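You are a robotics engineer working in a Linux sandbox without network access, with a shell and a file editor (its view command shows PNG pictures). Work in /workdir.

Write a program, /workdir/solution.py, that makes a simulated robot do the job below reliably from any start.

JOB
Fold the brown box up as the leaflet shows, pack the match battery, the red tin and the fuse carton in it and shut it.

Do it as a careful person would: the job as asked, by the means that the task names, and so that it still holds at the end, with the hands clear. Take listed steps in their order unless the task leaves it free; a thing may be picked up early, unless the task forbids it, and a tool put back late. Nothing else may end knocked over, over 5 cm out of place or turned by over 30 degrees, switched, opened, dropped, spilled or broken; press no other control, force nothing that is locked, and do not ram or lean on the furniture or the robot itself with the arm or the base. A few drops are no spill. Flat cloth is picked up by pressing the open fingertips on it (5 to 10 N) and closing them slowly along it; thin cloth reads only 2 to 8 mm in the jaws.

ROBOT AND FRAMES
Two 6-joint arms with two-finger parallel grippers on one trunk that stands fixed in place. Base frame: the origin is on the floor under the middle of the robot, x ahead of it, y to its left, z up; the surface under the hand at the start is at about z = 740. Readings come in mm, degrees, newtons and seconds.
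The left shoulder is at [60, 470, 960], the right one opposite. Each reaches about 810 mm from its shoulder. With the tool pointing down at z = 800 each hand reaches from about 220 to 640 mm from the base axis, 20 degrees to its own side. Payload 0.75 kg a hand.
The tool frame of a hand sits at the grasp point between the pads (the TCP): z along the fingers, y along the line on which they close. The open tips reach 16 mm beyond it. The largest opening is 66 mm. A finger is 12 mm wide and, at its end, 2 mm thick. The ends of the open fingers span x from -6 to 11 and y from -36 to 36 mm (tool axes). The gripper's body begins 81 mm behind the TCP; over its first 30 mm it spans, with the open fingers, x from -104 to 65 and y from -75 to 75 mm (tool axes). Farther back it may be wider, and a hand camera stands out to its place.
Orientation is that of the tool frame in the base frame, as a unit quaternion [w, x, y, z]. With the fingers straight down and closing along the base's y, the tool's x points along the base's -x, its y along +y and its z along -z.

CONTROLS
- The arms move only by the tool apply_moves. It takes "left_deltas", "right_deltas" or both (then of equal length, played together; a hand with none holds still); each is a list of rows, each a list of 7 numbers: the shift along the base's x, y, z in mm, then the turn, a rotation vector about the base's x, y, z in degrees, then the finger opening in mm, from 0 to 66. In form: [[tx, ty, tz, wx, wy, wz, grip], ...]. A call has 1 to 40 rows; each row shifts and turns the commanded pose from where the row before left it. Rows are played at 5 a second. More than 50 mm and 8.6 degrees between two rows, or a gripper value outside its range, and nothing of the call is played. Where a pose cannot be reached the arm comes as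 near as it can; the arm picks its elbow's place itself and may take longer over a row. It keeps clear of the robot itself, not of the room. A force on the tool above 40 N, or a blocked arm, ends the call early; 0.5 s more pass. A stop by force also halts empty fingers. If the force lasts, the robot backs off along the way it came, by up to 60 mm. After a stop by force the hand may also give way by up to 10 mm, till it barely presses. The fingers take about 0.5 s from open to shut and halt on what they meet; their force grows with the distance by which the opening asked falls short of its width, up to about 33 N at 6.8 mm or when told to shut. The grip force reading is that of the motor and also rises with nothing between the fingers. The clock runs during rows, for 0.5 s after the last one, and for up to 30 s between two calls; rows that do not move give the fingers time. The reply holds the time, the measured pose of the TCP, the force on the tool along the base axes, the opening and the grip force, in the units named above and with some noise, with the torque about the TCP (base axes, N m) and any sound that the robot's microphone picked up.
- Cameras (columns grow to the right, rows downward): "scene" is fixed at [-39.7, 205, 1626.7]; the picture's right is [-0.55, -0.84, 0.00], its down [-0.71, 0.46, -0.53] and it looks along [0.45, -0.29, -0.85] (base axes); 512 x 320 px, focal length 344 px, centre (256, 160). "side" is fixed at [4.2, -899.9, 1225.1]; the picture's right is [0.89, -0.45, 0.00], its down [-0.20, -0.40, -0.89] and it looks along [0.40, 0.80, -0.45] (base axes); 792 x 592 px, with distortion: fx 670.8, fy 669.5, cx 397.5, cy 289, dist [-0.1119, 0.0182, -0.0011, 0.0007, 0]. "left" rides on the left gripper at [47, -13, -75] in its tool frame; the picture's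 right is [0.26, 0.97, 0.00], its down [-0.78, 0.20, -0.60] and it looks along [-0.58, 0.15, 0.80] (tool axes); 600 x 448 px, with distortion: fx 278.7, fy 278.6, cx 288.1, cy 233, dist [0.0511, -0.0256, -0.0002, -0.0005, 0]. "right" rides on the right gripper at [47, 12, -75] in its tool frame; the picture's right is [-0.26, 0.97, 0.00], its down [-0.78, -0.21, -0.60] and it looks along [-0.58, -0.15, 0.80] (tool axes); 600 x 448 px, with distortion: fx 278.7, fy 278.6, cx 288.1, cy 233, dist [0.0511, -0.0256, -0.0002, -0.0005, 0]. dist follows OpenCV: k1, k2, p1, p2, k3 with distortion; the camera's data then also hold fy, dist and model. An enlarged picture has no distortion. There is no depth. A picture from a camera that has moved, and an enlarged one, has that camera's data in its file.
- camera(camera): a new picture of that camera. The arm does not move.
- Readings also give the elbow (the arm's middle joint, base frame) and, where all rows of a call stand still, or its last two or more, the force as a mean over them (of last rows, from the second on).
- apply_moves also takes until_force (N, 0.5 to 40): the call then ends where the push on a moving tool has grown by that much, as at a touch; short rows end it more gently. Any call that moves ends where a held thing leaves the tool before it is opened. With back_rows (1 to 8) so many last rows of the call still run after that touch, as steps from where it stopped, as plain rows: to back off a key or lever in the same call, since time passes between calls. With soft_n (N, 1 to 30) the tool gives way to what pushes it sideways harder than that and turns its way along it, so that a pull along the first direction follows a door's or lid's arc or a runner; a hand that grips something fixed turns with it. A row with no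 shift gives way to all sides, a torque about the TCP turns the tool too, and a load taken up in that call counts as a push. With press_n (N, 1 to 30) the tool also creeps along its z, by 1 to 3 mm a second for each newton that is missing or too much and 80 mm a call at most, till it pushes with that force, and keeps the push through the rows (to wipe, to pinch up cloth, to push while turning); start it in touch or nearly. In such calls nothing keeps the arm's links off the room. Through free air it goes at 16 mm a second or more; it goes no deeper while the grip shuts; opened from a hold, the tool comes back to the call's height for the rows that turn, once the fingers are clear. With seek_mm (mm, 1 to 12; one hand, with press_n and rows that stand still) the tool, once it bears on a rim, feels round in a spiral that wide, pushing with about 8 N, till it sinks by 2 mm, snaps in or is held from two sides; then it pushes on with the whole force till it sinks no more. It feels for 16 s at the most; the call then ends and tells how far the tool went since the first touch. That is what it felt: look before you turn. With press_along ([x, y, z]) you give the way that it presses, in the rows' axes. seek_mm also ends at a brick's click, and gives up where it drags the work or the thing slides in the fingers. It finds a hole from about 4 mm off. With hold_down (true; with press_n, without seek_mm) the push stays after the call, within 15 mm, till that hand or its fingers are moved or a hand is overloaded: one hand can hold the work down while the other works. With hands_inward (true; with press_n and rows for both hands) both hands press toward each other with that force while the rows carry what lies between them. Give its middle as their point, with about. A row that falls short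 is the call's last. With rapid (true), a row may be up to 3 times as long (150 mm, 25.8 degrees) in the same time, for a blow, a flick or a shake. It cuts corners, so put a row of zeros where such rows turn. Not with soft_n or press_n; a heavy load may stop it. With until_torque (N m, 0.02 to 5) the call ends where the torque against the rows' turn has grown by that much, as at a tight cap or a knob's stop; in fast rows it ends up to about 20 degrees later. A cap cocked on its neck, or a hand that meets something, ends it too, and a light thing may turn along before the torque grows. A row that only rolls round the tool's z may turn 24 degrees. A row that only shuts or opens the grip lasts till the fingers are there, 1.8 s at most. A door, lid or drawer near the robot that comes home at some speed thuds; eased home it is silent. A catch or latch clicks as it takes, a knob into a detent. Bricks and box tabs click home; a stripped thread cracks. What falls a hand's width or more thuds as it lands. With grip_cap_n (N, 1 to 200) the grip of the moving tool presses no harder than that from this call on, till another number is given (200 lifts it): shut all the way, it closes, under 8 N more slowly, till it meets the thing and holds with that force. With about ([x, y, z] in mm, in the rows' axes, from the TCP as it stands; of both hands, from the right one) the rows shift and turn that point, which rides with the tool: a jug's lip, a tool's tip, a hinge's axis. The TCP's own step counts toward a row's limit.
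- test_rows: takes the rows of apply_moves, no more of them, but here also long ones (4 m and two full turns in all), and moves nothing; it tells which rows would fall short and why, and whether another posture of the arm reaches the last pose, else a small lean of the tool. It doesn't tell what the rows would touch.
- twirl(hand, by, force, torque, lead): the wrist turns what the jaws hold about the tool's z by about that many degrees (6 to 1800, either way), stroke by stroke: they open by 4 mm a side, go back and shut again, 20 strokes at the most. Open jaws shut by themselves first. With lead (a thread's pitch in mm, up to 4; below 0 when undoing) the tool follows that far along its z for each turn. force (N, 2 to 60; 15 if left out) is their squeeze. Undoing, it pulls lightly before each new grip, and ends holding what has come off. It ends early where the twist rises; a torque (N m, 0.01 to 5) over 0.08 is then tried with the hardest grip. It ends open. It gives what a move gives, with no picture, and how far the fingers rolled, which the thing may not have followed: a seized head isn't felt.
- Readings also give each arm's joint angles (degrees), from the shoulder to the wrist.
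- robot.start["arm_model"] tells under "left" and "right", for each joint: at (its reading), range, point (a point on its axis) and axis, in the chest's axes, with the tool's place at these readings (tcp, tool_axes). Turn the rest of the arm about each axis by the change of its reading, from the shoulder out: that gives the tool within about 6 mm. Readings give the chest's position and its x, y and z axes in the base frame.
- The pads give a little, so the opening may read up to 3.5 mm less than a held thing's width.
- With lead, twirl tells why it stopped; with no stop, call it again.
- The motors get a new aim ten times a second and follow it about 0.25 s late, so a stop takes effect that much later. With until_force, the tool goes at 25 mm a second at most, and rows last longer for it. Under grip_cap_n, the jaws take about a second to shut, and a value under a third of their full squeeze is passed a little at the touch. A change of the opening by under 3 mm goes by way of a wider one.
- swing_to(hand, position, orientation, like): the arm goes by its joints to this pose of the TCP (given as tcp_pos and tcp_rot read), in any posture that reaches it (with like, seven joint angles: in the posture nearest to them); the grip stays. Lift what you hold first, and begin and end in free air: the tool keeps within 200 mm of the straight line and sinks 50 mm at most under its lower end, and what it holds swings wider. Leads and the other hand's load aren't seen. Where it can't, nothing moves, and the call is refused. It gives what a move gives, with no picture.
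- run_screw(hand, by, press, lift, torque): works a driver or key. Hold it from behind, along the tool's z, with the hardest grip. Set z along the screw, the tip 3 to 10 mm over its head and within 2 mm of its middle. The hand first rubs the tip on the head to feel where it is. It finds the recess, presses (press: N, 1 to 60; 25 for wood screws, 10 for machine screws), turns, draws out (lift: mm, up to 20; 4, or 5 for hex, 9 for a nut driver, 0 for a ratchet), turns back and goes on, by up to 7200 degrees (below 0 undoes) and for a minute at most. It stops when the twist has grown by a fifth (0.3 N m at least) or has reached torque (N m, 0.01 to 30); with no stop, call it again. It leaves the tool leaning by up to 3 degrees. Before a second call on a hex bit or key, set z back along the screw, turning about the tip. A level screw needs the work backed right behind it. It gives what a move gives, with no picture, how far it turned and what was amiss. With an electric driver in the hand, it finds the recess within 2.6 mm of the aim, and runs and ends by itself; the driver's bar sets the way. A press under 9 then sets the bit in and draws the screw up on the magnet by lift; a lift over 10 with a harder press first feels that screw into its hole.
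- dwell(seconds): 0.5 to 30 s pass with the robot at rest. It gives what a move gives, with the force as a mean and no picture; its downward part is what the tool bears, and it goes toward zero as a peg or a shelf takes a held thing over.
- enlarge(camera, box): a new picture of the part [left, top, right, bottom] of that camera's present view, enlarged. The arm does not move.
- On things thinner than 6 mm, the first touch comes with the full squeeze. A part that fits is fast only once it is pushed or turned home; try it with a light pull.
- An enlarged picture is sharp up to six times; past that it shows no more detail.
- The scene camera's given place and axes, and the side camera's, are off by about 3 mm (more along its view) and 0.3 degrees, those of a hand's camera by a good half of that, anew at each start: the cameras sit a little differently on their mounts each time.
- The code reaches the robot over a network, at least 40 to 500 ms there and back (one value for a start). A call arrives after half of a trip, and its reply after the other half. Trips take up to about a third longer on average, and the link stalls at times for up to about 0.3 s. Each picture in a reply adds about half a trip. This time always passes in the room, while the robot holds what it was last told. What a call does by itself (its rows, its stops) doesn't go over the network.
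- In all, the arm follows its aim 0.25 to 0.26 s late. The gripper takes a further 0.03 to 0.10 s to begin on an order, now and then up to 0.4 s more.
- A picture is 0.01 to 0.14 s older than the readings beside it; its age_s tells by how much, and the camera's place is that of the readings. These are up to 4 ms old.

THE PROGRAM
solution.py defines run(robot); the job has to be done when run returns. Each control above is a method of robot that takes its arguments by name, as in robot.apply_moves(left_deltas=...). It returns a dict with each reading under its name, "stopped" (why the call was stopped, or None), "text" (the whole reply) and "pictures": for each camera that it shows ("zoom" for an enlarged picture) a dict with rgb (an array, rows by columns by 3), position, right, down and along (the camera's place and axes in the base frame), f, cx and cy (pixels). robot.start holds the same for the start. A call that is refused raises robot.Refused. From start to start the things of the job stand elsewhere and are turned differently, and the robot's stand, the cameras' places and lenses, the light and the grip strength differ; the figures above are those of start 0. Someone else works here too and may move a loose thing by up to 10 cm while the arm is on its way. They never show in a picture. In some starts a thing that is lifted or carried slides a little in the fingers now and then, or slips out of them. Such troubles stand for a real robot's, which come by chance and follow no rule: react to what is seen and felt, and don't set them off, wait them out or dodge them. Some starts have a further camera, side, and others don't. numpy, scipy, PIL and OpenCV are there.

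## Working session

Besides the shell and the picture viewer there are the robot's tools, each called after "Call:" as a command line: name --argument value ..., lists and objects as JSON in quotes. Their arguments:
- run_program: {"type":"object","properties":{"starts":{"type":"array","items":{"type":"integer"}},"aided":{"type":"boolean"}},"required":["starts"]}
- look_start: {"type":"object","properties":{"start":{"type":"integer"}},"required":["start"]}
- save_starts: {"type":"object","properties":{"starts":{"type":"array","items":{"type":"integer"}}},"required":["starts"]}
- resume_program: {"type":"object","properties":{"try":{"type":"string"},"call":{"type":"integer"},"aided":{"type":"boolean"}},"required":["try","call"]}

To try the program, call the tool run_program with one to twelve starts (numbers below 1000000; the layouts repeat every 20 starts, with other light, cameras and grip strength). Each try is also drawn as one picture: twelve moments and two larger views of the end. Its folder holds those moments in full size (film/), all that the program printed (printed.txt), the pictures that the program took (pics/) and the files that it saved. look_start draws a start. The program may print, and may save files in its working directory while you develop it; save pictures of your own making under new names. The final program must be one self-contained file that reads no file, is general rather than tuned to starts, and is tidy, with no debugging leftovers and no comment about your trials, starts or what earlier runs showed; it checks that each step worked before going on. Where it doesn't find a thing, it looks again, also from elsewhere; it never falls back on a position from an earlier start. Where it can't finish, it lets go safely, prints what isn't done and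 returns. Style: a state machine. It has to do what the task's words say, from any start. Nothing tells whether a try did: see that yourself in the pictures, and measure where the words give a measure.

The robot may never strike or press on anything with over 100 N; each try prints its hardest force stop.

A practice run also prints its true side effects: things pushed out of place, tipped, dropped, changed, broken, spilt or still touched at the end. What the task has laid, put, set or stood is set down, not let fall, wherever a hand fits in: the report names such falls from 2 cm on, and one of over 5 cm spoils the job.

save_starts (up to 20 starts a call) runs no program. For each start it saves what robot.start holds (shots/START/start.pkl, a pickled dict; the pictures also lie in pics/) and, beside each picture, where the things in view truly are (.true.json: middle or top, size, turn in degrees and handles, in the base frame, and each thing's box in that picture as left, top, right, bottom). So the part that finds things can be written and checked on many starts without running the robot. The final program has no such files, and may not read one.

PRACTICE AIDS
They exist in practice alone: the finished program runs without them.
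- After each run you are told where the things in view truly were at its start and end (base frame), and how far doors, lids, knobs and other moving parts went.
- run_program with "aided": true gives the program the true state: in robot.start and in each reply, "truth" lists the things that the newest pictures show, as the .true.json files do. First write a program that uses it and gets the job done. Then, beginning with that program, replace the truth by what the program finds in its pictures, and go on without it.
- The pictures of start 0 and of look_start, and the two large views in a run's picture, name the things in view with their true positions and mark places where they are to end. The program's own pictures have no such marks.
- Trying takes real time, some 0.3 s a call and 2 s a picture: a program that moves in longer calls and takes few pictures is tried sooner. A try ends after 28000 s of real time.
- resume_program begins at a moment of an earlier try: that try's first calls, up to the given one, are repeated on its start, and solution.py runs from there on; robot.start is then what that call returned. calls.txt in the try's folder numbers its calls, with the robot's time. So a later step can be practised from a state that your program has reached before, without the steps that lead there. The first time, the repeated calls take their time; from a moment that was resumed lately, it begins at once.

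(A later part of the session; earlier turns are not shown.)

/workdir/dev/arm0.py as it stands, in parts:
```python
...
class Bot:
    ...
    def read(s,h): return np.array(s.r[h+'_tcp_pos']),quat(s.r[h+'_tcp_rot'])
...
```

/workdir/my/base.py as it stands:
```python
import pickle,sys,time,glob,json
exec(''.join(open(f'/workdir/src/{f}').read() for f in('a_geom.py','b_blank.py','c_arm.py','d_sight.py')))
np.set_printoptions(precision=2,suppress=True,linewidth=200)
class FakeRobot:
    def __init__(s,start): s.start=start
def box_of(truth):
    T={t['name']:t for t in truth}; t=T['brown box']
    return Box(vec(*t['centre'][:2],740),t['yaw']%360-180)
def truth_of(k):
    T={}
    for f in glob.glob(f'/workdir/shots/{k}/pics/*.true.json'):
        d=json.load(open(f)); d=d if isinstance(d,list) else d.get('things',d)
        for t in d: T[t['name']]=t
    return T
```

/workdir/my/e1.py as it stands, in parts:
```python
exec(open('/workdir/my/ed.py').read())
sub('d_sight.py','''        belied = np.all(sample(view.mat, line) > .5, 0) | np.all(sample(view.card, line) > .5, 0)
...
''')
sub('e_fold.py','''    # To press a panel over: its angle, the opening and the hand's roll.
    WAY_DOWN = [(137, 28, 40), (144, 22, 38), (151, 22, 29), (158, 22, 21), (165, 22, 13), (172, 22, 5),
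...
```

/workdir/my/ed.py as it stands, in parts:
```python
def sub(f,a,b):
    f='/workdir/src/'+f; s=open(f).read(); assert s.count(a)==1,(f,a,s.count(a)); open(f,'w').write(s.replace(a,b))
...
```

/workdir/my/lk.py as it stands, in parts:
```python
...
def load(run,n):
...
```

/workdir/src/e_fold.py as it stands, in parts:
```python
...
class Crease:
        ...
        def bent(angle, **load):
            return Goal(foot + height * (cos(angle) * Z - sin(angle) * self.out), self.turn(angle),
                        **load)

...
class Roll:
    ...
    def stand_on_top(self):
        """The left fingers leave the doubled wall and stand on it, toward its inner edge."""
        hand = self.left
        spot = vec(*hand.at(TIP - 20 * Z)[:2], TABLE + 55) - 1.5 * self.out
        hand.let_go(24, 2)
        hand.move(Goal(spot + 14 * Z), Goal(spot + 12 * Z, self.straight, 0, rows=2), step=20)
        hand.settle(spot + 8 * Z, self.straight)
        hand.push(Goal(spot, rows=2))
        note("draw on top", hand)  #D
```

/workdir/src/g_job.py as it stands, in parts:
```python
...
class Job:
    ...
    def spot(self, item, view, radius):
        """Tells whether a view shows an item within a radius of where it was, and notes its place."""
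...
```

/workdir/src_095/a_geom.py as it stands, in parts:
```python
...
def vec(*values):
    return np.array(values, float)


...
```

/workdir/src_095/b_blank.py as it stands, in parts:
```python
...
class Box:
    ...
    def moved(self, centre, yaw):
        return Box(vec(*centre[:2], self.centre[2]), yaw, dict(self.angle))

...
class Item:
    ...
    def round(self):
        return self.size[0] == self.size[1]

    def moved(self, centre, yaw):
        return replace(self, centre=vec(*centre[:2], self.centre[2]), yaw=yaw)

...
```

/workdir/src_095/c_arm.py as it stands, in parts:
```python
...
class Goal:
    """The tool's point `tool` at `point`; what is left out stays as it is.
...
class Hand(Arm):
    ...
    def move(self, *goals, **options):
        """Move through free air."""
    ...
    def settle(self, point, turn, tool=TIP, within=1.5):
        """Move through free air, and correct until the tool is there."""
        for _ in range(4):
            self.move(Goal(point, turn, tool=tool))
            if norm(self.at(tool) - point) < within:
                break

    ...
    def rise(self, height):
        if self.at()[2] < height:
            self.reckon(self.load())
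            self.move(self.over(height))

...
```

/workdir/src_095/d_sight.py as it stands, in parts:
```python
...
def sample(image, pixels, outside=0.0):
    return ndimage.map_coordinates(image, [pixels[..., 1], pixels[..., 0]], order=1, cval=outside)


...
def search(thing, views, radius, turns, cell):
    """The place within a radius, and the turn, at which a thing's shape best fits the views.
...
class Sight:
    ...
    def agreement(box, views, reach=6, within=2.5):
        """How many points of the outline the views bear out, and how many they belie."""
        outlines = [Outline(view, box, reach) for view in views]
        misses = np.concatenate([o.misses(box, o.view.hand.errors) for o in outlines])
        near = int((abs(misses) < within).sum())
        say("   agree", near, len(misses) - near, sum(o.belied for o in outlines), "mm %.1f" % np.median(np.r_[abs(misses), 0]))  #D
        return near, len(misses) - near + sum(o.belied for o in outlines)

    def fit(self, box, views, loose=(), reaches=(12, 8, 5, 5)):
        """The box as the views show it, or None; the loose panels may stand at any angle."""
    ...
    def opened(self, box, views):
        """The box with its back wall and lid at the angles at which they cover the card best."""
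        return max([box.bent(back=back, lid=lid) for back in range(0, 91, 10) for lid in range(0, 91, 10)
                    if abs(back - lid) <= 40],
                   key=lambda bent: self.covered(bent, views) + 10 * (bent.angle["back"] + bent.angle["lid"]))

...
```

```bash
cd /workdir; sed -n '1,/^class Sight/p' src/d_sight.py; awk '/===== .* FLAP/{f=1} /===== .* PACK/{f=0} f' runs/096_start65/dbg.txt | cut -c1-170 | grep -v agree
```

```text
# ---------------------------------------------------------------- pictures

def sample(image, pixels, outside=0.0):
    return ndimage.map_coordinates(image, [pixels[..., 1], pixels[..., 0]], order=1, cval=outside)


def filled(shape, polygons):
    mask = np.zeros(shape, np.uint8)
    for polygon in polygons:
        cv2.fillPoly(mask, [np.round(np.clip(polygon, -2e3, 3e3) * 16).astype(np.int32)], 1, shift=4)
    return mask


def islands(mask, seeds, anchors):
    """The patches of a mask that hold one of the seeds and none of the anchors."""
    patches, _ = ndimage.label(ndimage.binary_opening(mask, iterations=2))
    seeded, anchored = (np.isin(patches, patches[pixels & (patches > 0)]) for pixels in (seeds, anchors))
    free = mask & ~ndimage.binary_dilation(anchored, iterations=2)
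    return ndimage.binary_propagation(seeded & ~anchored, mask=free)


class View:
    """A picture, its pixels sorted by colour, and its camera."""

    def __init__(self, picture, hand=None):
        self.focal = vec(picture["f"], picture.get("fy", picture["f"]))
        self.middle = vec(picture["cx"], picture["cy"])
        self.distortion = vec(*picture.get("dist", [0] * 5))
        self.place = vec(*picture["position"])
        self.axes = np.column_stack([picture[key] for key in ("right", "down", "along")])
        self.hand = hand
        if hand:
            place, turn = hand.read_pose
            self.joints = hand.joints
            self.place, self.axes = (self.place - place) @ turn, turn.T @ self.axes
        self.rgb = picture["rgb"]  #D
        self.sort(picture["rgb"])

    def sort(self, rgb):
        r, g, b = np.moveaxis(cv2.GaussianBlur(rgb.astype(np.float32), (0, 0), .7), 2, 0)
        mat = (g - r > .025 * (g + r) + 3.5) & (g > 1.1 * b)
        warm = (r > .95 * g) & (b < .86 * r) & (r > 45) & (r - b > 22)
        hue = (g - b) / np.maximum(r - b, 1)
        red = warm & (hue < .3) & (r - b > 35)
        yellow = warm & (b < np.minimum(hue - .3, .54) * g)
        card = warm & ~red & ~yellow
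        plain = ~(mat | red | yellow | card)
        hull = cv2.convexHull(np.int32(np.argwhere(ndimage.binary_opening(mat, iterations=2))[:, ::-1]))
        self.table = filled(mat.shape, [] if hull is None else [hull[:, 0]])
        dark = ~mat & (np.maximum(r, g) < .7 * np.median(np.r_[g[mat], 120]))
        self.warmth = r - g
        self.mat, self.red, self.yellow, self.card, self.plain = np.float32([mat, red, yellow, card, plain])
        self.pale = np.float32(card & (b > .7 * r))
        self.black = np.float32(self.black_things(plain, dark) & ~mat)

    def black_things(self, plain, dark):
        """What is black and lies apart from the fingers and the room, with the label that it bears."""
        anchors, within = np.pad(np.zeros_like(dark)[1:-1, 1:-1], 1, constant_values=True), True
        if self.hand:
            anchors, within = anchors | self.fingers(dark.shape), self.table > 0
        seeds = ndimage.binary_opening(dark, iterations=2)
        things = islands(plain & within, seeds, anchors) | islands(dark & within, seeds, anchors)
        return ndimage.binary_fill_holes(ndimage.binary_closing(things, iterations=4))

    def fingers(self, shape):
        """Pixels that lie on the hand's own fingers."""
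        lines = [np.array([vec(4, side * (self.hand.gap / 2 + 2), z) for z in (8, -30)]) for side in (1, -1)]
        return filled(shape, [self.project(line, (self.place, self.axes)) for line in lines]) > 0

    def pose(self, errors=None):
        if not self.hand:
            return self.place, self.axes
        errors = self.hand.errors if errors is None else errors
        place, turn = self.hand.actual(self.joints, errors)
        return place + turn @ (self.place + errors[MOUNT]), turn @ turn_by(errors[AIM]) @ self.axes

    def project(self, points, pose=None):
        """Pixels; points behind or far beside the camera come to lie well outside the picture."""
        place, axes = pose or self.pose()
        seen = (points - place) @ axes
        depth = np.maximum(seen[..., 2], np.linalg.norm(seen[..., :2], axis=-1) / 2.2 + 1e-6)
        x, y = seen[..., 0] / depth, seen[..., 1] / depth
        k1, k2, p1, p2, k3 = self.distortion
        r = np.minimum(x * x + y * y, 2)
        grow = 1 + r * (k1 + r * (k2 + r * k3))
        return self.middle + self.focal * np.stack([x * grow + 2 * p1 * x * y + p2 * (r + 2 * x * x),
                                                    y * grow + 2 * p2 * x * y + p1 * (r + 2 * y * y)], -1)

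    def cover(self, thing):
        """The part of the picture that a thing fills."""
        pose, parts = self.pose(), np.arange(4)[:, None] / 4
        return filled(self.mat.shape, [
            self.project((a[:, None] + parts * (np.roll(a, -1, 0) - a)[:, None]).reshape(-1, 3), pose)
            for a in thing.corners()])

    def from_above(self, images, centre, cell, half):
        """Images of this view laid onto the level of a centre, in a square around it."""
        steps = np.arange(-half, half + 1) * cell
        pixels = np.float32(self.project(centre + steps[:, None, None] * Y + steps[:, None] * X))
        return [cv2.remap(image, pixels, None, cv2.INTER_LINEAR) for image in images]

    def shadow(self, thing, centre, cell, half):
        """The part of such a square that a thing hides."""
        eye = self.pose()[0]
        cast = [eye + (a - eye) * (centre[2] - eye[2]) / np.minimum(a[:, 2:] - eye[2], -20)
                for a in thing.corners()]
        return filled((2 * half + 1,) * 2, [(a - centre)[:, :2] / cell + half for a in cast])

    def edges(self, pixels, normals, reach):
        """Where the card ends and the mat begins, along each normal; NaN where that is not seen."""
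        steps = np.arange(-reach - 4, reach + 4.1, .5)
        line = pixels[:, None] + steps[:, None] * normals[:, None]
        warmth, card, mat = (sample(image, line) for image in (self.warmth, self.card, self.mat))
        k = np.arange(8, len(steps) - 9)
        outside = warmth[:, k + 7]
        half = (outside + np.maximum(warmth[:, k - 6], 0)) / 2
        before, after = warmth[:, k] - half, warmth[:, k + 1] - half
        crossing = (before > 0) & (after <= 0) & (card[:, k - 7] > .5) & (mat[:, k + 7] > .5)
        offsets = np.where(crossing, steps[k] + .5 * before / np.maximum(before - after, 1e-6), np.inf)
        nearest = offsets[np.arange(len(pixels)), abs(offsets).argmin(1)]
        return np.where(np.isfinite(nearest), nearest, np.nan)


def search(thing, views, radius, turns, cell):
    """The place within a radius, and the turn, at which a thing's shape best fits the views.

    The score is 1 where all of the thing and of the ground around it is seen in every view.
    """
    points = np.concatenate(thing.corners())
    centre = vec(*thing.centre[:2], points[:, 2].mean() if isinstance(thing, Item) else TABLE)
    extent = np.linalg.norm(points - centre, axis=1).max()
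    rim, half, reach = max(2, int(extent / 12 / cell)), int((1.2 * extent + 25) / cell), int(radius / cell)
    maps = [view.from_above(thing.shades(view), centre, cell, half + reach) for view in views]
    best = -np.inf, thing
    for turn in turns:
        turned, scores = thing.moved(thing.centre, thing.yaw + turn), 0
        for view, images in zip(views, maps):
            inside = view.shadow(turned, centre, cell, half)
            beside = cv2.dilate(inside, np.ones((3, 3)), iterations=rim) - inside
            for image, mask in zip(images, (inside, beside)):
                scores += cv2.matchTemplate(image, np.float32(mask / max(1, mask.sum())), cv2.TM_CCORR)
        row, column = np.unravel_index(scores.argmax(), scores.shape)
        score = scores[row, column] / (2 * len(views))
        if score > best[0]:
            best = score, turned.moved(thing.centre + cell * vec(column - reach, row - reach, 0), turned.yaw)
    return best


def rim_points():
    """Points along the edges of all panels: the panel's number, the point and the outward normal."""
    numbers, points, normals = [], [], []
    for number, panel in enumerate(PANELS.values()):
        corners = np.array(panel.outline, float)
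        for a, b in zip(corners, np.roll(corners, -1, 0)):
            count = int(norm(b - a) / 6)
            along = unit(b - a)
            normal = vec(along[1], -along[0]) * np.sign(cv2.contourArea(np.float32(corners), True))
            for part in (np.arange(count) + .5) / max(count, 1):
                numbers.append(number)
                points.append([*(a + (b - a) * part), CARD / 2])
                normals.append([*normal, 0])
    return np.array(numbers), np.array(points), np.array(normals)


RIM_PANEL, RIM, RIM_NORMAL = rim_points()


def placed(box, panels, points):
    turns, shifts = (np.array(part)[panels] for part in zip(*box.frames().values()))
    return np.einsum("nij,nj->ni", turns, points) + shifts


class Outline:
    """Points of the box's outline against the mat, paired with where a view shows them."""

    def __init__(self, view, box, reach):
        pose = view.pose()
        points = placed(box, RIM_PANEL, RIM)
        face, outward = (placed(box, RIM_PANEL, RIM + way) - points for way in (Z, RIM_NORMAL))
        tangent = np.cross(face, outward)
        across = np.cross(points - pose[0], tangent)
        across /= np.linalg.norm(across, axis=1, keepdims=True)
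        across *= np.sign((across * outward).sum(1, keepdims=True))
        edge = np.sign((across * face).sum(1, keepdims=True)) * CARD / 2
        points += edge * face
        pixels = view.project(points, pose)
        along = view.project(points + tangent, pose) - pixels
        normals = along[:, ::-1] * [1, -1] / (np.linalg.norm(along, axis=1, keepdims=True) + 1e-9)
        normals *= np.sign((normals * (view.project(points + across, pose) - pixels)).sum(1, keepdims=True))
        covered = view.cover(box)
        free = np.flatnonzero(np.all([sample(covered, pixels + step * normals, 1) == 0
                                      for step in (2, 4, 6, min(reach, 16))], 0))
        pixels, normals = pixels[free], normals[free]
        offsets = view.edges(pixels, normals, reach)
        found = np.isfinite(offsets)
        line = pixels + np.linspace(-reach, reach, 7)[:, None, None] * normals
        belied = np.any([np.all(sample(image, line) > .5, 0) for image in (view.mat, view.card - view.pale)], 0)
        self.belied = int((belied & ~found).sum())
        self.view, self.panels, self.normals = view, RIM_PANEL[free[found]], normals[found]
        self.points = (RIM + edge * Z)[free[found]]
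        self.pixels = pixels[found] + offsets[found, None] * self.normals
        self.scale = ((points[free[found]] - pose[0]) @ pose[1][:, 2]) / view.focal[0]

    def misses(self, box, errors):
        """By how many mm the picture's edge lies outside each point."""
        pixels = self.view.project(placed(box, self.panels, self.points), self.view.pose(errors))
        return (((self.pixels - pixels) * self.normals).sum(1) - errors[BLOOM]) * self.scale


class Sight:
===== 530 803.9 FLAP
534 810.7   table in [-14.1   2.5] out [53.5 -3.3] phi -5 F [ 1.  1. 12.] g 65.8 0.1  | 343 35 9
536 813.1   landed in [-13.7  -0.5] out [54.1 -0.7] phi -0 F [ 1.  1. 13.] g 65.8 0.1  | 343 35 9
537 813.8   lowered in [-13.7  -0.5] out [54.  -2.9] phi -2 F [-2.  4. 15.] g 65.8 0.0  | 343 35 9
538 815.3   bite in [-2.4 -0.5] out [42.1 -3.3] phi -4 F [ 1. -1. 16.] g 42.6 6.2  | 342 36 9
539 816.0   roll in [-2.2 -0.6] out [42.4 -3.4] phi -4 F [-1.  6. 26.] g 42.7 6.6  | 342 36 9
540 817.5   roll in [-2.3 -0.8] out [41.8 -2.3] phi -2 F [ 5. -3. 26.] g 42.1 14.8 flap:2 | 342 36 9
541 819.2   roll in [-2.4 -0.8] out [41.7  3.4] phi 5 F [ 7. -0. 21.] g 42.4 13.8 flap:10 | 342 36 9
542 822.0   roll in [-1.  -1.1] out [38.6 14.5] phi 21 F [ 9.  0. 28.] g 40.6 20.3 flap:25 | 342 36 9
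543 824.5   roll in [-1.3 -1.1] out [25.3 30.9] phi 50 F [ 4.  2. 26.] g 39.6 18.4 flap:54 | 342 36 9
544 826.0   spread in [-0.5 -0.8] out [30.6 38.4] phi 52 F [-3. -0. 14.] g 48.0 0.1 flap:22 | 342 36 9
545 828.8   roll in [-0.9 -0.5] out [51.1 -0.8] phi -0 F [ 1.  1. 14.] g 50.0 0.0 flap:21 | 342 36 9
546 829.9   spread in [ 1.6 -0.7] out [41.8 -1. ] phi -0 F [ 5. -6. 17.] g 38.2 18.2  | 343 34 9
547 833.5   roll in [1.2 0. ] out [26.6 28.8] phi 48 F [ 4.  3. 21.] g 36.4 12.4 flap:70 | 343 34 9
548 835.0   spread in [ 1.1 -0.9] out [33.8 36.9] phi 49 F [-5.  5. 12.] g 48.0 0.1 flap:32 | 343 33 9
549 837.7   roll in [ 0.3 -0.6] out [51.4 -0.5] phi 0 F [-0. -2. 13.] g 49.1 0.0  | 343 33 9
550 838.9   spread in [ 4.2 -0.3] out [40.  -0.4] phi -0 F [ 5. -4. 19.] g 33.8 17.1  | 344 31 9
551 842.5   roll in [ 3.  -0.4] out [25.6 24.5] phi 48 F [ 4.  2. 20.] g 31.6 13.1 flap:83 | 344 31 9
552 843.7   spread in [ 2.7 -1.2] out [35.6 36.7] phi 49 F [-5.  3. 15.] g 48.3 0.1 flap:39 | 344 31 9
553 846.5   roll in [ 2.5 -0.7] out [54.6 -0.8] phi -0 F [ 0.  0. 10.] g 50.1 0.1  | 344 31 9
   >> 554 stopped in row 3 (right hand): the held thing left the tool; the commanded pose is now the measured one
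554 848.1   spread in [ 5.4 -0.6] out [37.  -0.9] phi -0 F [ 1. -1.  2.] g 29.6 0.0 flap:44 | 345 29 8
   >> 555 stopped in row 4 (right hand): the held thing left the tool; the commanded pose is now the measured one
555 849.3   roll in [ 6.9 -0.5] out [33.1  1.3] phi 4 F [-1.  4.  3.] g 24.2 1.0 flap:57 | 342 26 9
556 850.4   spread in [-0.  -0.7] out [52.   2.4] phi 3 F [-5.  6.  5.] g 50.1 0.8 flap:39 | 341 32 9
557 851.2   roll in [ 0.1 -0.7] out [51.5 -1.6] phi -1 F [-1.  2. 12.] g 49.4 0.0  | 341 32 9
559 853.7   left in [ 0.5 74.8] out [52.2 73.7] phi -1 F [-0. -0. -5.] g 49.7 0.0  | 341 32 9
563 858.0 LOOK 21 fs:90 ns:90 ffe:80 nfe:80 fbe:83 nbe:87 front:89 top:75 inner:101 fw:93 nw:95 flap:40 | 347.0 33.1 8.9   TRUE fs:89 ffe:90 fbe:81 front:89 top:89 inner:
===== 563 858.0 FLAP
569 864.6   landed in [-12.5  -0.7] out [44.4 -1.1] phi -0 F [-2.  0. 12.] g 54.9 0.4  | 341 32 9
570 866.0   spread in [-7.8 -0.8] out [22.6 -1. ] phi -0 F [ 4. -2. 17.] g 28.4 2.2 flap:62 | 342 28 9
571 867.3   spread in [-0.4 -0.8] out [ 5.3 -0.8] phi 0 F [ 8. -9. 20.] g 3.7 25.0 flap:92 | 342 28 9
572 868.3   pinch in [ 1.  -0.8] out [ 5.  -0.8] phi 0 F [ 8. -8. 21.] g 2.0 26.1  | 342 29 9
574 870.7   deep in [0.8 0.6] out [4.9 0.6] phi 0 F [-3.  5.  0.] g 2.1 25.6 flap:88 | 341 29 9
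576 874.7   over in [ 0.2 -1.9] out [3.2 1.4] phi 48 F [ 6. -8. 19.] g 2.5 26.1 flap:130 | 342 30 9
577 877.2   back in [-0.2  0.6] out [3.7 0.7] phi 0 F [-2.  6.  3.] g 1.9 25.6 flap:90 | 341 30 9
579 880.0   left in [-22.2  74.1] out [24.2 73.9] phi -0 F [ 0. -1. -4.] g 44.4 0.0 flap:71 | 341 30 9
583 884.2 LOOK 22 fs:89 ns:90 ffe:80 nfe:80 fbe:83 nbe:86 front:89 top:71 inner:102 fw:93 nw:95 flap:72 | 346.5 31.3 9.4   TRUE fs:89 ffe:90 fbe:81 front:89 top:89 inner:
```

```bash
cd /workdir; cat my/lk.py; ls runs/096_start65 | tr '\n' ' '; for d in runs/096*; do echo $d $(grep " L home" $d/dbg.txt | cut -c1-90); done; for d in runs/096*; do echo $d; grep -A12 "R press 28" $d/dbg.txt | grep "press\|draw" | cut -c1-120; done | head -90
```

```text
# python3 my/lk.py RUN N [N...] : draws looks with the fitted box; load(run,n) gives views, guess, loose, sight
exec(open('/workdir/my/base.py').read())
def say(*a): pass
def load(run,n):
    d=sorted(glob.glob(f'/workdir/runs/{run}*'))[0]; L=pickle.load(open(f'{d}/look{n:02d}.pkl','rb'))
    link=Link(FakeRobot(pickle.load(open(d+'/start.pkl','rb')))); sight=Sight(link); sight.doubt=L['doubt']
    link.left.errors,link.right.errors=L['errors']; views=[]
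    for s in L['views']:
        v=View(dict(rgb=cv2.imdecode(s['rgb'],1),f=1,cx=0,cy=0,position=[0,0,0],right=X,down=Y,along=Z))
        for k in('focal','middle','distortion','place','axes','joints'): setattr(v,k,s[k])
        v.hand=s['hand'] and getattr(link,s['hand']); v.sort(v.rgb); views.append(v)
    return L,views,sight
def draw(v,box):
    im=v.rgb[...,::-1].copy(); c=np.uint8(v.mat[...,None]*[0,110,0]+v.card[...,None]*[70,120,170]+v.black[...,None]*[150,100,85])
    for i in(im,c):
        for a in box.corners():
            p=v.project((a[:,None]+np.arange(4)[:,None]/4*(np.roll(a,-1,0)-a)[:,None]).reshape(-1,3)); cv2.polylines(i,[np.int32(p*16)],True,(255,0,255),1,cv2.LINE_AA,4)
    return np.hstack([im,c])
if __name__=='__main__':
    ims=[]
    for n in sys.argv[2:]:
        L,views,sight=load(sys.argv[1],int(n)); box=Box(**(L['box'] or L['guess'])); print(n,L['loose'],sight.agreement(box,views))
        ims+=[cv2.resize(draw(v,box),(900,336),interpolation=cv2.INTER_AREA) for v in views]
    if len(ims)%2: ims.append(ims[0]*0)
    cv2.imwrite('/workdir/my/a.png',np.vstack([np.hstack(ims[i:i+2]) for i in range(0,len(ims),2)]))
calls.txt cp0000.pkl cp0034.pkl cp0073.pkl cp0087.pkl cp0102.pkl cp0151.pkl cp0209.pkl cp0238.pkl cp0308.pkl cp0347.pkl cp0432.pkl cp0474.pkl cp0530.pkl cp0563.pkl cp0583.pkl cp0601.pkl cp0615.pkl cp0629.pkl cp0641.pkl dbg.txt film film.png item03.pkl item04.pkl item05.pkl item06.pkl item07.pkl item08.pkl item24.pkl item25.pkl item26.pkl item28.pkl item29.pkl item30.pkl look01.pkl look02.pkl look09.pkl look10.pkl look11.pkl look12.pkl look13.pkl look14.pkl look15.pkl look16.pkl look17.pkl look18.pkl look19.pkl look20.pkl look21.pkl look22.pkl look23.pkl look27.pkl look31.pkl look32.pkl look33.pkl pics printed.txt solution.py start.pkl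 trace.pkl runs/096_start61 718 1130.5 L home [-0.2 81.1 52.2] F [-1. 1. 8.] g 35.3 0.1 | 350 61 8
runs/096_start62 677 1180.1 L home [-2.5 76.4 53.4] F [ 1. -3. 9.] g 35.2 0.1 | 391 64 9
runs/096_start63 741 1431.0 L home [-1.5 82.5 49.8] F [ 1. -2. 3.] g 36.5 0.4 lid:93 flap:88 | 349 62 7
runs/096_start64 650 1021.6 L home [-1.8 86.9 49.2] F [-2. 2. 5.] g 36.3 1.1 back:90 lid:92 flap:88 | 364
runs/096_start65 681 1030.9 L home [ 2.8 40.7 123.6] F [-0. -1. 11.] g 64.7 22.1 | 371 42 7
runs/096_start66 676 1101.6 L home [ 0.3 79.3 53.3] F [ 1. -6. 10.] g 35.6 0.1 | 359 60 6
runs/096_start68 673 1226.5 L home [ 0.4 85.1 50. ] F [-2. 1. 4.] g 35.7 0.6 back:90 | 352 65 8
runs/096_start69 668 1025.8 L home [-0.6 85.2 49.3] F [ 1. -3. 3.] g 35.8 0.0 nbe:91 fbe:91 | 355 65 8
runs/096_start70 645 974.0 L home [ 0.3 80.3 55.2] F [-1. -1. 13.] g 35.7 0.0 | 358 45 7
runs/096_start71 648 1013.2 L home [ 0.3 82.7 53.5] F [ 4. -7. 9.] g 35.9 0.1 | 358 58 6
runs/096_start72 686 1284.0 L home [ 0.1 82.4 53.9] F [-0. -1. 13.] g 35.5 0.3 | 349 48 9
runs/096_start73 661 1151.0 L home [ 0.3 85.5 49.1] F [-0. -2. 4.] g 36.2 0.2 fbe:91 nbe:91 | 351 54 6
runs/096_start61
436 675.5 R press 28 [-86.2  81.6  54.3] F [-1. -1. 27.] g 10.0 0.1 back:-2 | 366 3 -6 tilt 2
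440 680.7 L draw on top [47.8 78.7 62.7] F [ 4. -2. -0.] g 0.0 18.3 top:84 inner:96 | 366 3 -6 tilt 1
441 682.0 L draw top [43.7 83.2 54.4] F [-2.  1. 18.] g 0.0 19.1 top:86 fs:89 inner:93 | 366 3 -6 tilt 1
443 684.3 R press 36 [-85.8  80.8  52.3] F [-1. -3. 33.] g 10.0 0.0 top:95 inner:86 | 366 3 -6
444 685.6 L draw top [43.4 82.5 53.8] F [ 1. -0. 16.] g 0.0 18.6  | 366 3 -6
446 687.9 R press 36 [-85.6  81.2  52.1] F [-0. -2. 38.] g 10.0 0.1  | 366 3 -6 tilt 1
runs/096_start62
384 669.7 R press 28 [-84.7  79.8  54.7] F [-2. -7. 30.] g 10.6 1.1 inner:98 top:83 | 375 6 -4
391 678.8 L draw on top [51.9 81.1 58.1] F [ -9.   2. -11.] g 8.7 32.8 inner:96 top:85 | 376 2 -6 tilt 5
392 680.2 L draw top [57.5 90.  55.7] F [ 1. -8.  1.] g 8.6 32.5  | 387 8 -2 tilt 4
394 682.9 R press 36 [-78.7  79.9  54.4] F [-1. -3. 34.] g 11.1 1.6  | 388 10 -1 tilt 3
395 684.3 L draw top [57.7 92.7 54.3] F [-5. -1. -1.] g 8.6 33.1  | 388 10 -1 tilt 3
397 687.0 R press 36 [-78.7  79.8  54.4] F [ 4.  5. 39.] g 11.2 1.4  | 388 10 -1 tilt 3
runs/096_start63
473 902.1 R press 28 [-85.   78.6  53.6] F [-0. -0. 20.] g 9.3 0.0  | 383 5 -4
478 909.9 L draw on top [57.9 85.8 60.5] F [ 5. -4.  0.] g 0.0 19.5  | 383 5 -4
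479 911.5 L draw top [55.1 87.7 54.8] F [ 0. -2. 18.] g 0.0 19.6 top:86 inner:94 | 383 5 -4
481 914.5 R press 36 [-84.8  79.4  51.8] F [-1. -5. 34.] g 9.3 0.0 back:-2 top:95 inner:86 | 383 5 -4 tilt 2
482 916.0 L draw top [55.2 89.4 54.2] F [ 2.  1. 19.] g 0.0 19.9  | 383 5 -4 tilt 1
484 919.2 R press 36 [-84.7  79.6  51.9] F [-3. -8. 34.] g 9.4 0.3  | 383 5 -4 tilt 1
runs/096_start64
391 601.3 R press 28 [-85.6  81.3  55.4] F [ 2.  7. 31.] g 10.2 0.0 ns:89 inner:95 top:86 | 374 -4 -6 tilt 1
398 609.2 L draw on top [45.1 83.1 53.4] F [ -6.   8. -11.] g 8.8 26.0 inner:91 top:90 | 384 0 -5 tilt 3
399 610.4 L draw top [38.8 85.8 42.7] F [ 2. -1.  4.] g 8.8 25.9  | 378 2 -4 tilt 1
401 612.6 R press 36 [-86.4  76.5  52.5] F [-0.  2. 26.] g 9.8 0.0  | 377 2 -4
402 613.9 L draw top [38.4 86.3 40.2] F [ 2. -0.  3.] g 8.8 26.2  | 377 2 -4
404 616.1 R press 36 [-86.1  77.2  53. ] F [-1. -3.  3.] g 9.7 0.1  | 377 2 -4
runs/096_start65
408 614.9 R press 28 [-84.8  78.9  54.9] F [ 0.  2. 22.] g 10.2 0.0  | 357 1 -5 tilt 1
415 622.0 L draw on top [49.5 79.1 61.1] F [-1. -3. -8.] g 9.1 26.0 back:1 | 356 -1 -7 tilt 5
416 623.1 L draw top [51.8 89.1 55.1] F [ 4. -4.  1.] g 8.6 25.8  | 363 5 -3 tilt 2
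418 625.4 R press 36 [-84.2  80.   54.8] F [-1. -3. 30.] g 9.9 0.1 top:88 inner:92 | 364 6 -2 tilt 2
419 626.6 L draw top [52.2 91.6 52.4] F [ 4. -3. -1.] g 8.6 26.3  | 364 7 -2 tilt 2
421 628.7 R press 36 [-84.   79.9  54.5] F [-0. -3. 38.] g 9.9 0.1  | 364 7 -2 tilt 1
runs/096_start66
400 650.3 R press 28 [-86.   79.4  54.1] F [-0.  1. 22.] g 10.5 0.0  | 376 -8 -7
407 658.2 L draw on top [46.9 77.9 64.9] F [-4.  7.  3.] g 0.0 18.3 inner:97 | 378 -6 -5
408 659.5 L draw top [47.1 80.8 54.5] F [ 9. -4. 18.] g 0.0 17.7 inner:90 top:90 | 378 -6 -5
410 661.8 R press 36 [-85.7  79.3  52.5] F [-1.  2. 36.] g 10.4 0.1 inner:86 top:95 | 378 -5 -5
411 663.0 L draw top [47.2 81.5 54.3] F [10. -4. 20.] g 0.0 17.6  | 378 -5 -5 tilt 1
413 665.4 R press 36 [-85.7  80.2  52. ] F [-2. -7. 37.] g 10.4 0.1  | 378 -5 -6 tilt 1
runs/096_start68
381 689.3 R press 28 [-86.4  80.4  55.2] F [ 1.  8. 21.] g 10.5 0.0  | 372 0 -6
386 696.6 L draw on top [50.7 77.1 64. ] F [ 2. -1.  2.] g 0.0 23.2 nfe:90 | 372 0 -6
387 698.1 L draw top [47.8 79.9 56.1] F [ 2. -2. 18.] g 0.0 22.5 top:86 inner:95 | 372 0 -6
389 700.8 R press 36 [-86.1  80.1  53.9] F [-1. -6. 30.] g 10.6 0.0 top:92 inner:88 | 372 0 -6 tilt 1
390 702.3 L draw top [47.6 80.7 55.3] F [-1.  0. 17.] g 0.0 23.0 top:94 inner:86 | 372 0 -6 tilt 1
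392 705.0 R press 36 [-86.2  80.1  53.5] F [ 2.  3. 38.] g 10.6 0.1  | 372 0 -6
runs/096_start69
413 620.9 R press 28 [-85.7  79.8  55.1] F [ 2.  5. 20.] g 10.4 0.3  | 384 8 -3
417 626.0 L draw on top [50.8 82.6 60.3] F [ 4. -4.  0.] g 0.0 17.9  | 384 8 -3
418 627.2 L draw top [49.6 84.2 56.2] F [ 7. -7. 19.] g 0.0 18.4 inner:96 top:83 | 384 8 -3
420 629.4 R press 36 [-85.7  80.   54.3] F [-4. -8. 31.] g 10.0 0.0 inner:93 top:87 | 384 8 -3
421 630.6 L draw top [49.7 84.4 55.7] F [ 6. -5. 20.] g 0.0 18.3  | 384 8 -3
423 632.8 R press 36 [-85.9  80.   54.1] F [-1. -5. 39.] g 10.3 0.1 inner:91 | 384 8 -3
runs/096_start70
374 560.7 R press 28 [-85.4  80.1  56.2] F [ 2.  1. 21.] g 9.3 0.1  | 359 3 -5
381 568.1 L draw on top [42.5 77.5 62.6] F [ 3. -1. -5.] g 8.9 24.6 top:83 | 357 1 -7 tilt 4
382 569.2 L draw top [43.2 83.2 54.5] F [ 6. -2.  3.] g 8.7 24.0 inner:98 | 360 5 -4 tilt 1
384 571.4 R press 36 [-86.9  80.8  55.7] F [-3. -5. 33.] g 9.7 1.1  | 361 6 -3
385 572.6 L draw top [43.7 85.2 51.9] F [5. 0. 2.] g 8.7 23.5 top:85 inner:95 | 361 6 -3
387 574.7 R press 36 [-87.1  80.4  55.3] F [-1. -3. 36.] g 9.7 1.3 top:88 inner:93 | 360 6 -3
runs/096_start71
363 563.9 R press 28 [-86.8  80.5  55.9] F [ -4. -10.  28.] g 9.9 0.6 top:82 inner:98 | 369 -1 -5 tilt 1
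370 571.7 L draw on top [45.3 78.8 57.9] F [ -5.   7. -17.] g 8.6 31.7 top:86 inner:94 | 369 -3 -7 tilt 3
371 573.0 L draw top [46.9 81.6 53.6] F [10. -7. -2.] g 8.6 32.2  | 372 -1 -6 tilt 1
373 575.3 R press 36 [-85.   80.2  55. ] F [ 2.  5. 37.] g 10.2 0.5 top:92 inner:88 | 373 0 -5 tilt 1
374 576.1 L draw top [47.9 82.8 54.7] F [ 2. -1.  1.] g 0.0 25.2 inner:86 | 372 0 -5
376 578.4 R press 36 [-84.9  79.8  54.3] F [-1. -2. 32.] g 9.9 0.0 top:95 | 372 0 -5
runs/096_start72
410 764.8 R press 28 [-85.3  80.4  57.7] F [ 1.  3. 31.] g 10.1 0.1 inner:97 top:83 ns:89 fs:89 | 360 0 -5
417 774.2 L draw on top [46.  77.7 59.2] F [ -4.   5. -21.] g 8.7 33.0 inner:89 top:91 | 365 0 -6 tilt 4
418 775.7 L draw top [46.1 79.3 59.6] F [10. -7. -4.] g 8.7 32.8  | 366 1 -5 tilt 4
420 778.5 R press 36 [-84.2  80.6  58.1] F [-1. -2. 36.] g 10.5 1.7  | 366 1 -5 tilt 4
421 780.0 L draw top [45.9 79.9 59.7] F [ 4. -2. -7.] g 8.7 32.7  | 366 1 -5 tilt 4
423 782.8 R press 36 [-84.4  80.7  58. ] F [-1. -3. 39.] g 10.5 1.3  | 367 2 -5 tilt 4
runs/096_start73
390 676.5 R press 28 [-86.4  79.8  55.4] F [-0.  0. 22.] g 9.5 0.0  | 374 -1 -6
397 685.3 L draw on top [46.  78.7 56.4] F [  9. -11. -16.] g 8.7 33.6  | 377 -4 -8 tilt 3
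398 686.7 L draw top [46.6 85.2 56.4] F [ 10. -10.  -3.] g 8.7 33.4  | 381 1 -5 tilt 3
400 689.3 R press 36 [-83.8  79.5  55.7] F [-3. -6. 34.] g 9.7 0.0  | 382 1 -4 tilt 3
401 690.7 L draw top [46.3 86.5 56.5] F [ 7. -8. -6.] g 8.7 33.8  | 382 2 -4 tilt 3
403 693.3 R press 36 [-83.9  79.4  55.6] F [ 0.  1. 39.] g 9.7 0.1  | 382 2 -4 tilt 3
```

```bash
cd /workdir; cat > /tmp/e2.py <<'EOF'
exec(open('/workdir/my/ed.py').read())
sub('e_fold.py','''        hand.move(Goal(spot + 14 * Z), Goal(spot + 12 * Z, self.straight, 0, rows=2), step=20)
        hand.settle(spot + 8 * Z, self.straight)
''','''        hand.rise(spot[2] + 30)
        hand.move(Goal(spot + 24 * Z, self.straight, 0, rows=3))
        hand.settle(spot + 8 * Z, self.straight)
''')
sub('d_sight.py','''        belied = np.any([np.all(sample(image, line) > .5, 0) for image in (view.mat, view.card - view.pale)], 0)
        self.belied = int((belied & ~found).sum())
''','''        on_mat, on_card = (np.all(sample(image, line) > .5, 0) for image in (view.mat, view.card - view.pale))
        self.belied = int(((on_mat | on_card) & ~found).sum())
''')
EOF
python3 /tmp/e2.py; sh fin.sh; cat my/base.py | head -20; cat > /tmp/t1.py <<'EOF'
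import sys; sys.argv=['x']; __name__='m'
exec(open('/workdir/my/lk.py').read())
import time
SH=[(0,0),(20,10),(45,30),(65,50),(90,90)]
for run,n in [('096_start65',31),('096_start65',32),('096_start65',33),('096_start64',31),('096_start62',None),('096_start70',None)]:
    if n is None: n=int(sorted(glob.glob(f'/workdir/runs/{run}/look*.pkl'))[-1][-6:-4])
    L,views,sight=load(run,n); g=Box(**L['guess']); t=L['truth']
    print(run,n,'guess',g.centre,g.yaw,g.angle['back'],g.angle['lid'],'true',t[0]['centre'],t[0]['yaw']%360-180,t[1]['back'],t[1]['lid'],L['loose'])
    if run.endswith('65'): g=g.moved(vec(346,35),9)
    t0=time.time(); res=[search(g.bent(back=b,lid=l),views,130,range(-24,25,3),4) for b,l in SH]
    for s,b in res: print('   %.2f'%s,b.centre,round(b.yaw),b.angle['back'],b.angle['lid'])
    b=max(res,key=lambda r:r[0])[1]; b=sight.opened(b,views); print('  opened',b.angle['back'],b.angle['lid'])
    _,b=search(b,views,30,range(-6,7,3),4)
    b=sight.fit(b,views,['back','lid']); print('  fit',b and (b.centre,b.yaw,b.angle['back'],b.angle['lid'],sight.agreement(b,views)),time.time()-t0)
EOF
python3 /tmp/t1.py; python3 my/lk.py 096_start65 31 32 33
```

```text
import pickle,sys,time,glob,json
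exec(''.join(open(f'/workdir/src/{f}').read() for f in('a_geom.py','b_blank.py','c_arm.py','d_sight.py')))
np.set_printoptions(precision=2,suppress=True,linewidth=200)
class FakeRobot:
    def __init__(s,start): s.start=start
def box_of(truth):
    T={t['name']:t for t in truth}; t=T['brown box']
    return Box(vec(*t['centre'][:2],740),t['yaw']%360-180)
def truth_of(k):
    T={}
    for f in glob.glob(f'/workdir/shots/{k}/pics/*.true.json'):
        d=json.load(open(f)); d=d if isinstance(d,list) else d.get('things',d)
        for t in d: T[t['name']]=t
    return T
096_start65 31 guess [347.16  33.19 740.  ] 9.13502568357313 80 40 true [357.0, 152.0, 741.0] 7.0 45.7 35.7 ['back', 'lid']
   0.28 [366. 163. 740.] 6 0 0
   0.17 [350. 163. 740.] 33 20 10
   0.26 [342. 163. 740.] 33 45 30
   0.50 [378.  63. 740.] 6 65 50
   0.38 [382.  39. 740.] 6 90 90
  opened 70 40
  fit None 1.6005680561065674
096_start65 32 guess [347.16 145.19 740.  ] -80.86497431642687 90 90 true [357.0, 152.0, 741.0] 7.0 45.7 35.7 ['back', 'lid']
   0.27 [366. 163. 740.] 6 0 0
   0.17 [362. 163. 740.] 0 20 10
   0.20 [338. 163. 740.] 33 45 30
   0.42 [386.  67. 740.] 15 65 50
   0.32 [378.  35. 740.] 6 90 90
  opened 70 40
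  fit None 1.6193923950195312
096_start65 33 guess [363.16 153.19 740.  ] -170.86497431642687 90 80 true [357.0, 152.0, 741.0] 7.0 45.7 35.7 ['back', 'lid']
   0.33 [366. 163. 740.] 9 0 0
   0.33 [366. 163. 740.] 9 20 10
   0.33 [366. 163. 740.] 3 45 30
   0.40 [366. 163. 740.] 12 65 50
   0.47 [366. 163. 740.] 9 90 90
  opened 40 40
  fit (array([363.7 , 152.86, 740.  ]), np.float64(6.853450267163844), np.float64(44.662918038099605), np.float64(37.06294555688832), (272, 4)) 1.50227952003479
096_start64 31 guess [364.39  27.37 740.  ] 9.281354620051749 90 70 true [363.0, 38.0, 741.0] 9.0 87.5 92.0 ['back', 'lid']
   0.39 [360.39  43.37 740.  ] 9 0 0
   0.31 [340.39  63.37 740.  ] 33 20 10
   0.34 [360.39  43.37 740.  ] 9 45 30
   0.55 [356.39  55.37 740.  ] 9 65 50
   0.74 [360.39  39.37 740.  ] 9 90 90
  opened 80 90
  fit (array([360.48,  41.02, 740.  ]), np.float64(8.986673958627515), np.float64(85.84504286906112), np.float64(92.26642426281909), (490, 16)) 1.5649125576019287
096_start62 32 guess [397.8   62.51 740.  ] 7.154688527444177 80 90 true [391.0, 64.0, 741.0] 9.0 87.5 92.3 ['back', 'lid']
   0.41 [397.8   62.51 740.  ] 7 0 0
   0.32 [393.8   62.51 740.  ] 4 20 10
   0.27 [397.8   62.51 740.  ] 10 45 30
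   0.57 [389.8   74.51 740.  ] 7 65 50
   0.76 [397.8   54.51 740.  ] 7 90 90
  opened 90 80
  fit (array([399.13,  58.54, 740.  ]), np.float64(8.95595818304478), np.float64(90.36861681523777), np.float64(88.15581605130284), (508, 20)) 1.580688714981079
096_start70 30 guess [368.12  32.69 740.  ] 7.817760538948894 90 70 true [358.0, 45.0, 741.0] 7.0 89.3 91.0 ['back', 'lid']
   0.38 [360.12  48.69 740.  ] 8 0 0
   0.31 [364.12  48.69 740.  ] 8 20 10
   0.29 [364.12  48.69 740.  ] 5 45 30
   0.54 [356.12  64.69 740.  ] 8 65 50
   0.75 [364.12  44.69 740.  ] 5 90 90
  opened 80 90
  fit (array([362.78,  44.13, 740.  ]), np.float64(6.898810469202404), np.float64(89.90654747350368), np.float64(87.86627255444542), (516, 17)) 1.4866793155670166
31 ['back', 'lid'] (17, 454)
32 ['back', 'lid'] (44, 316)
33 ['back', 'lid'] (376, 82)
```

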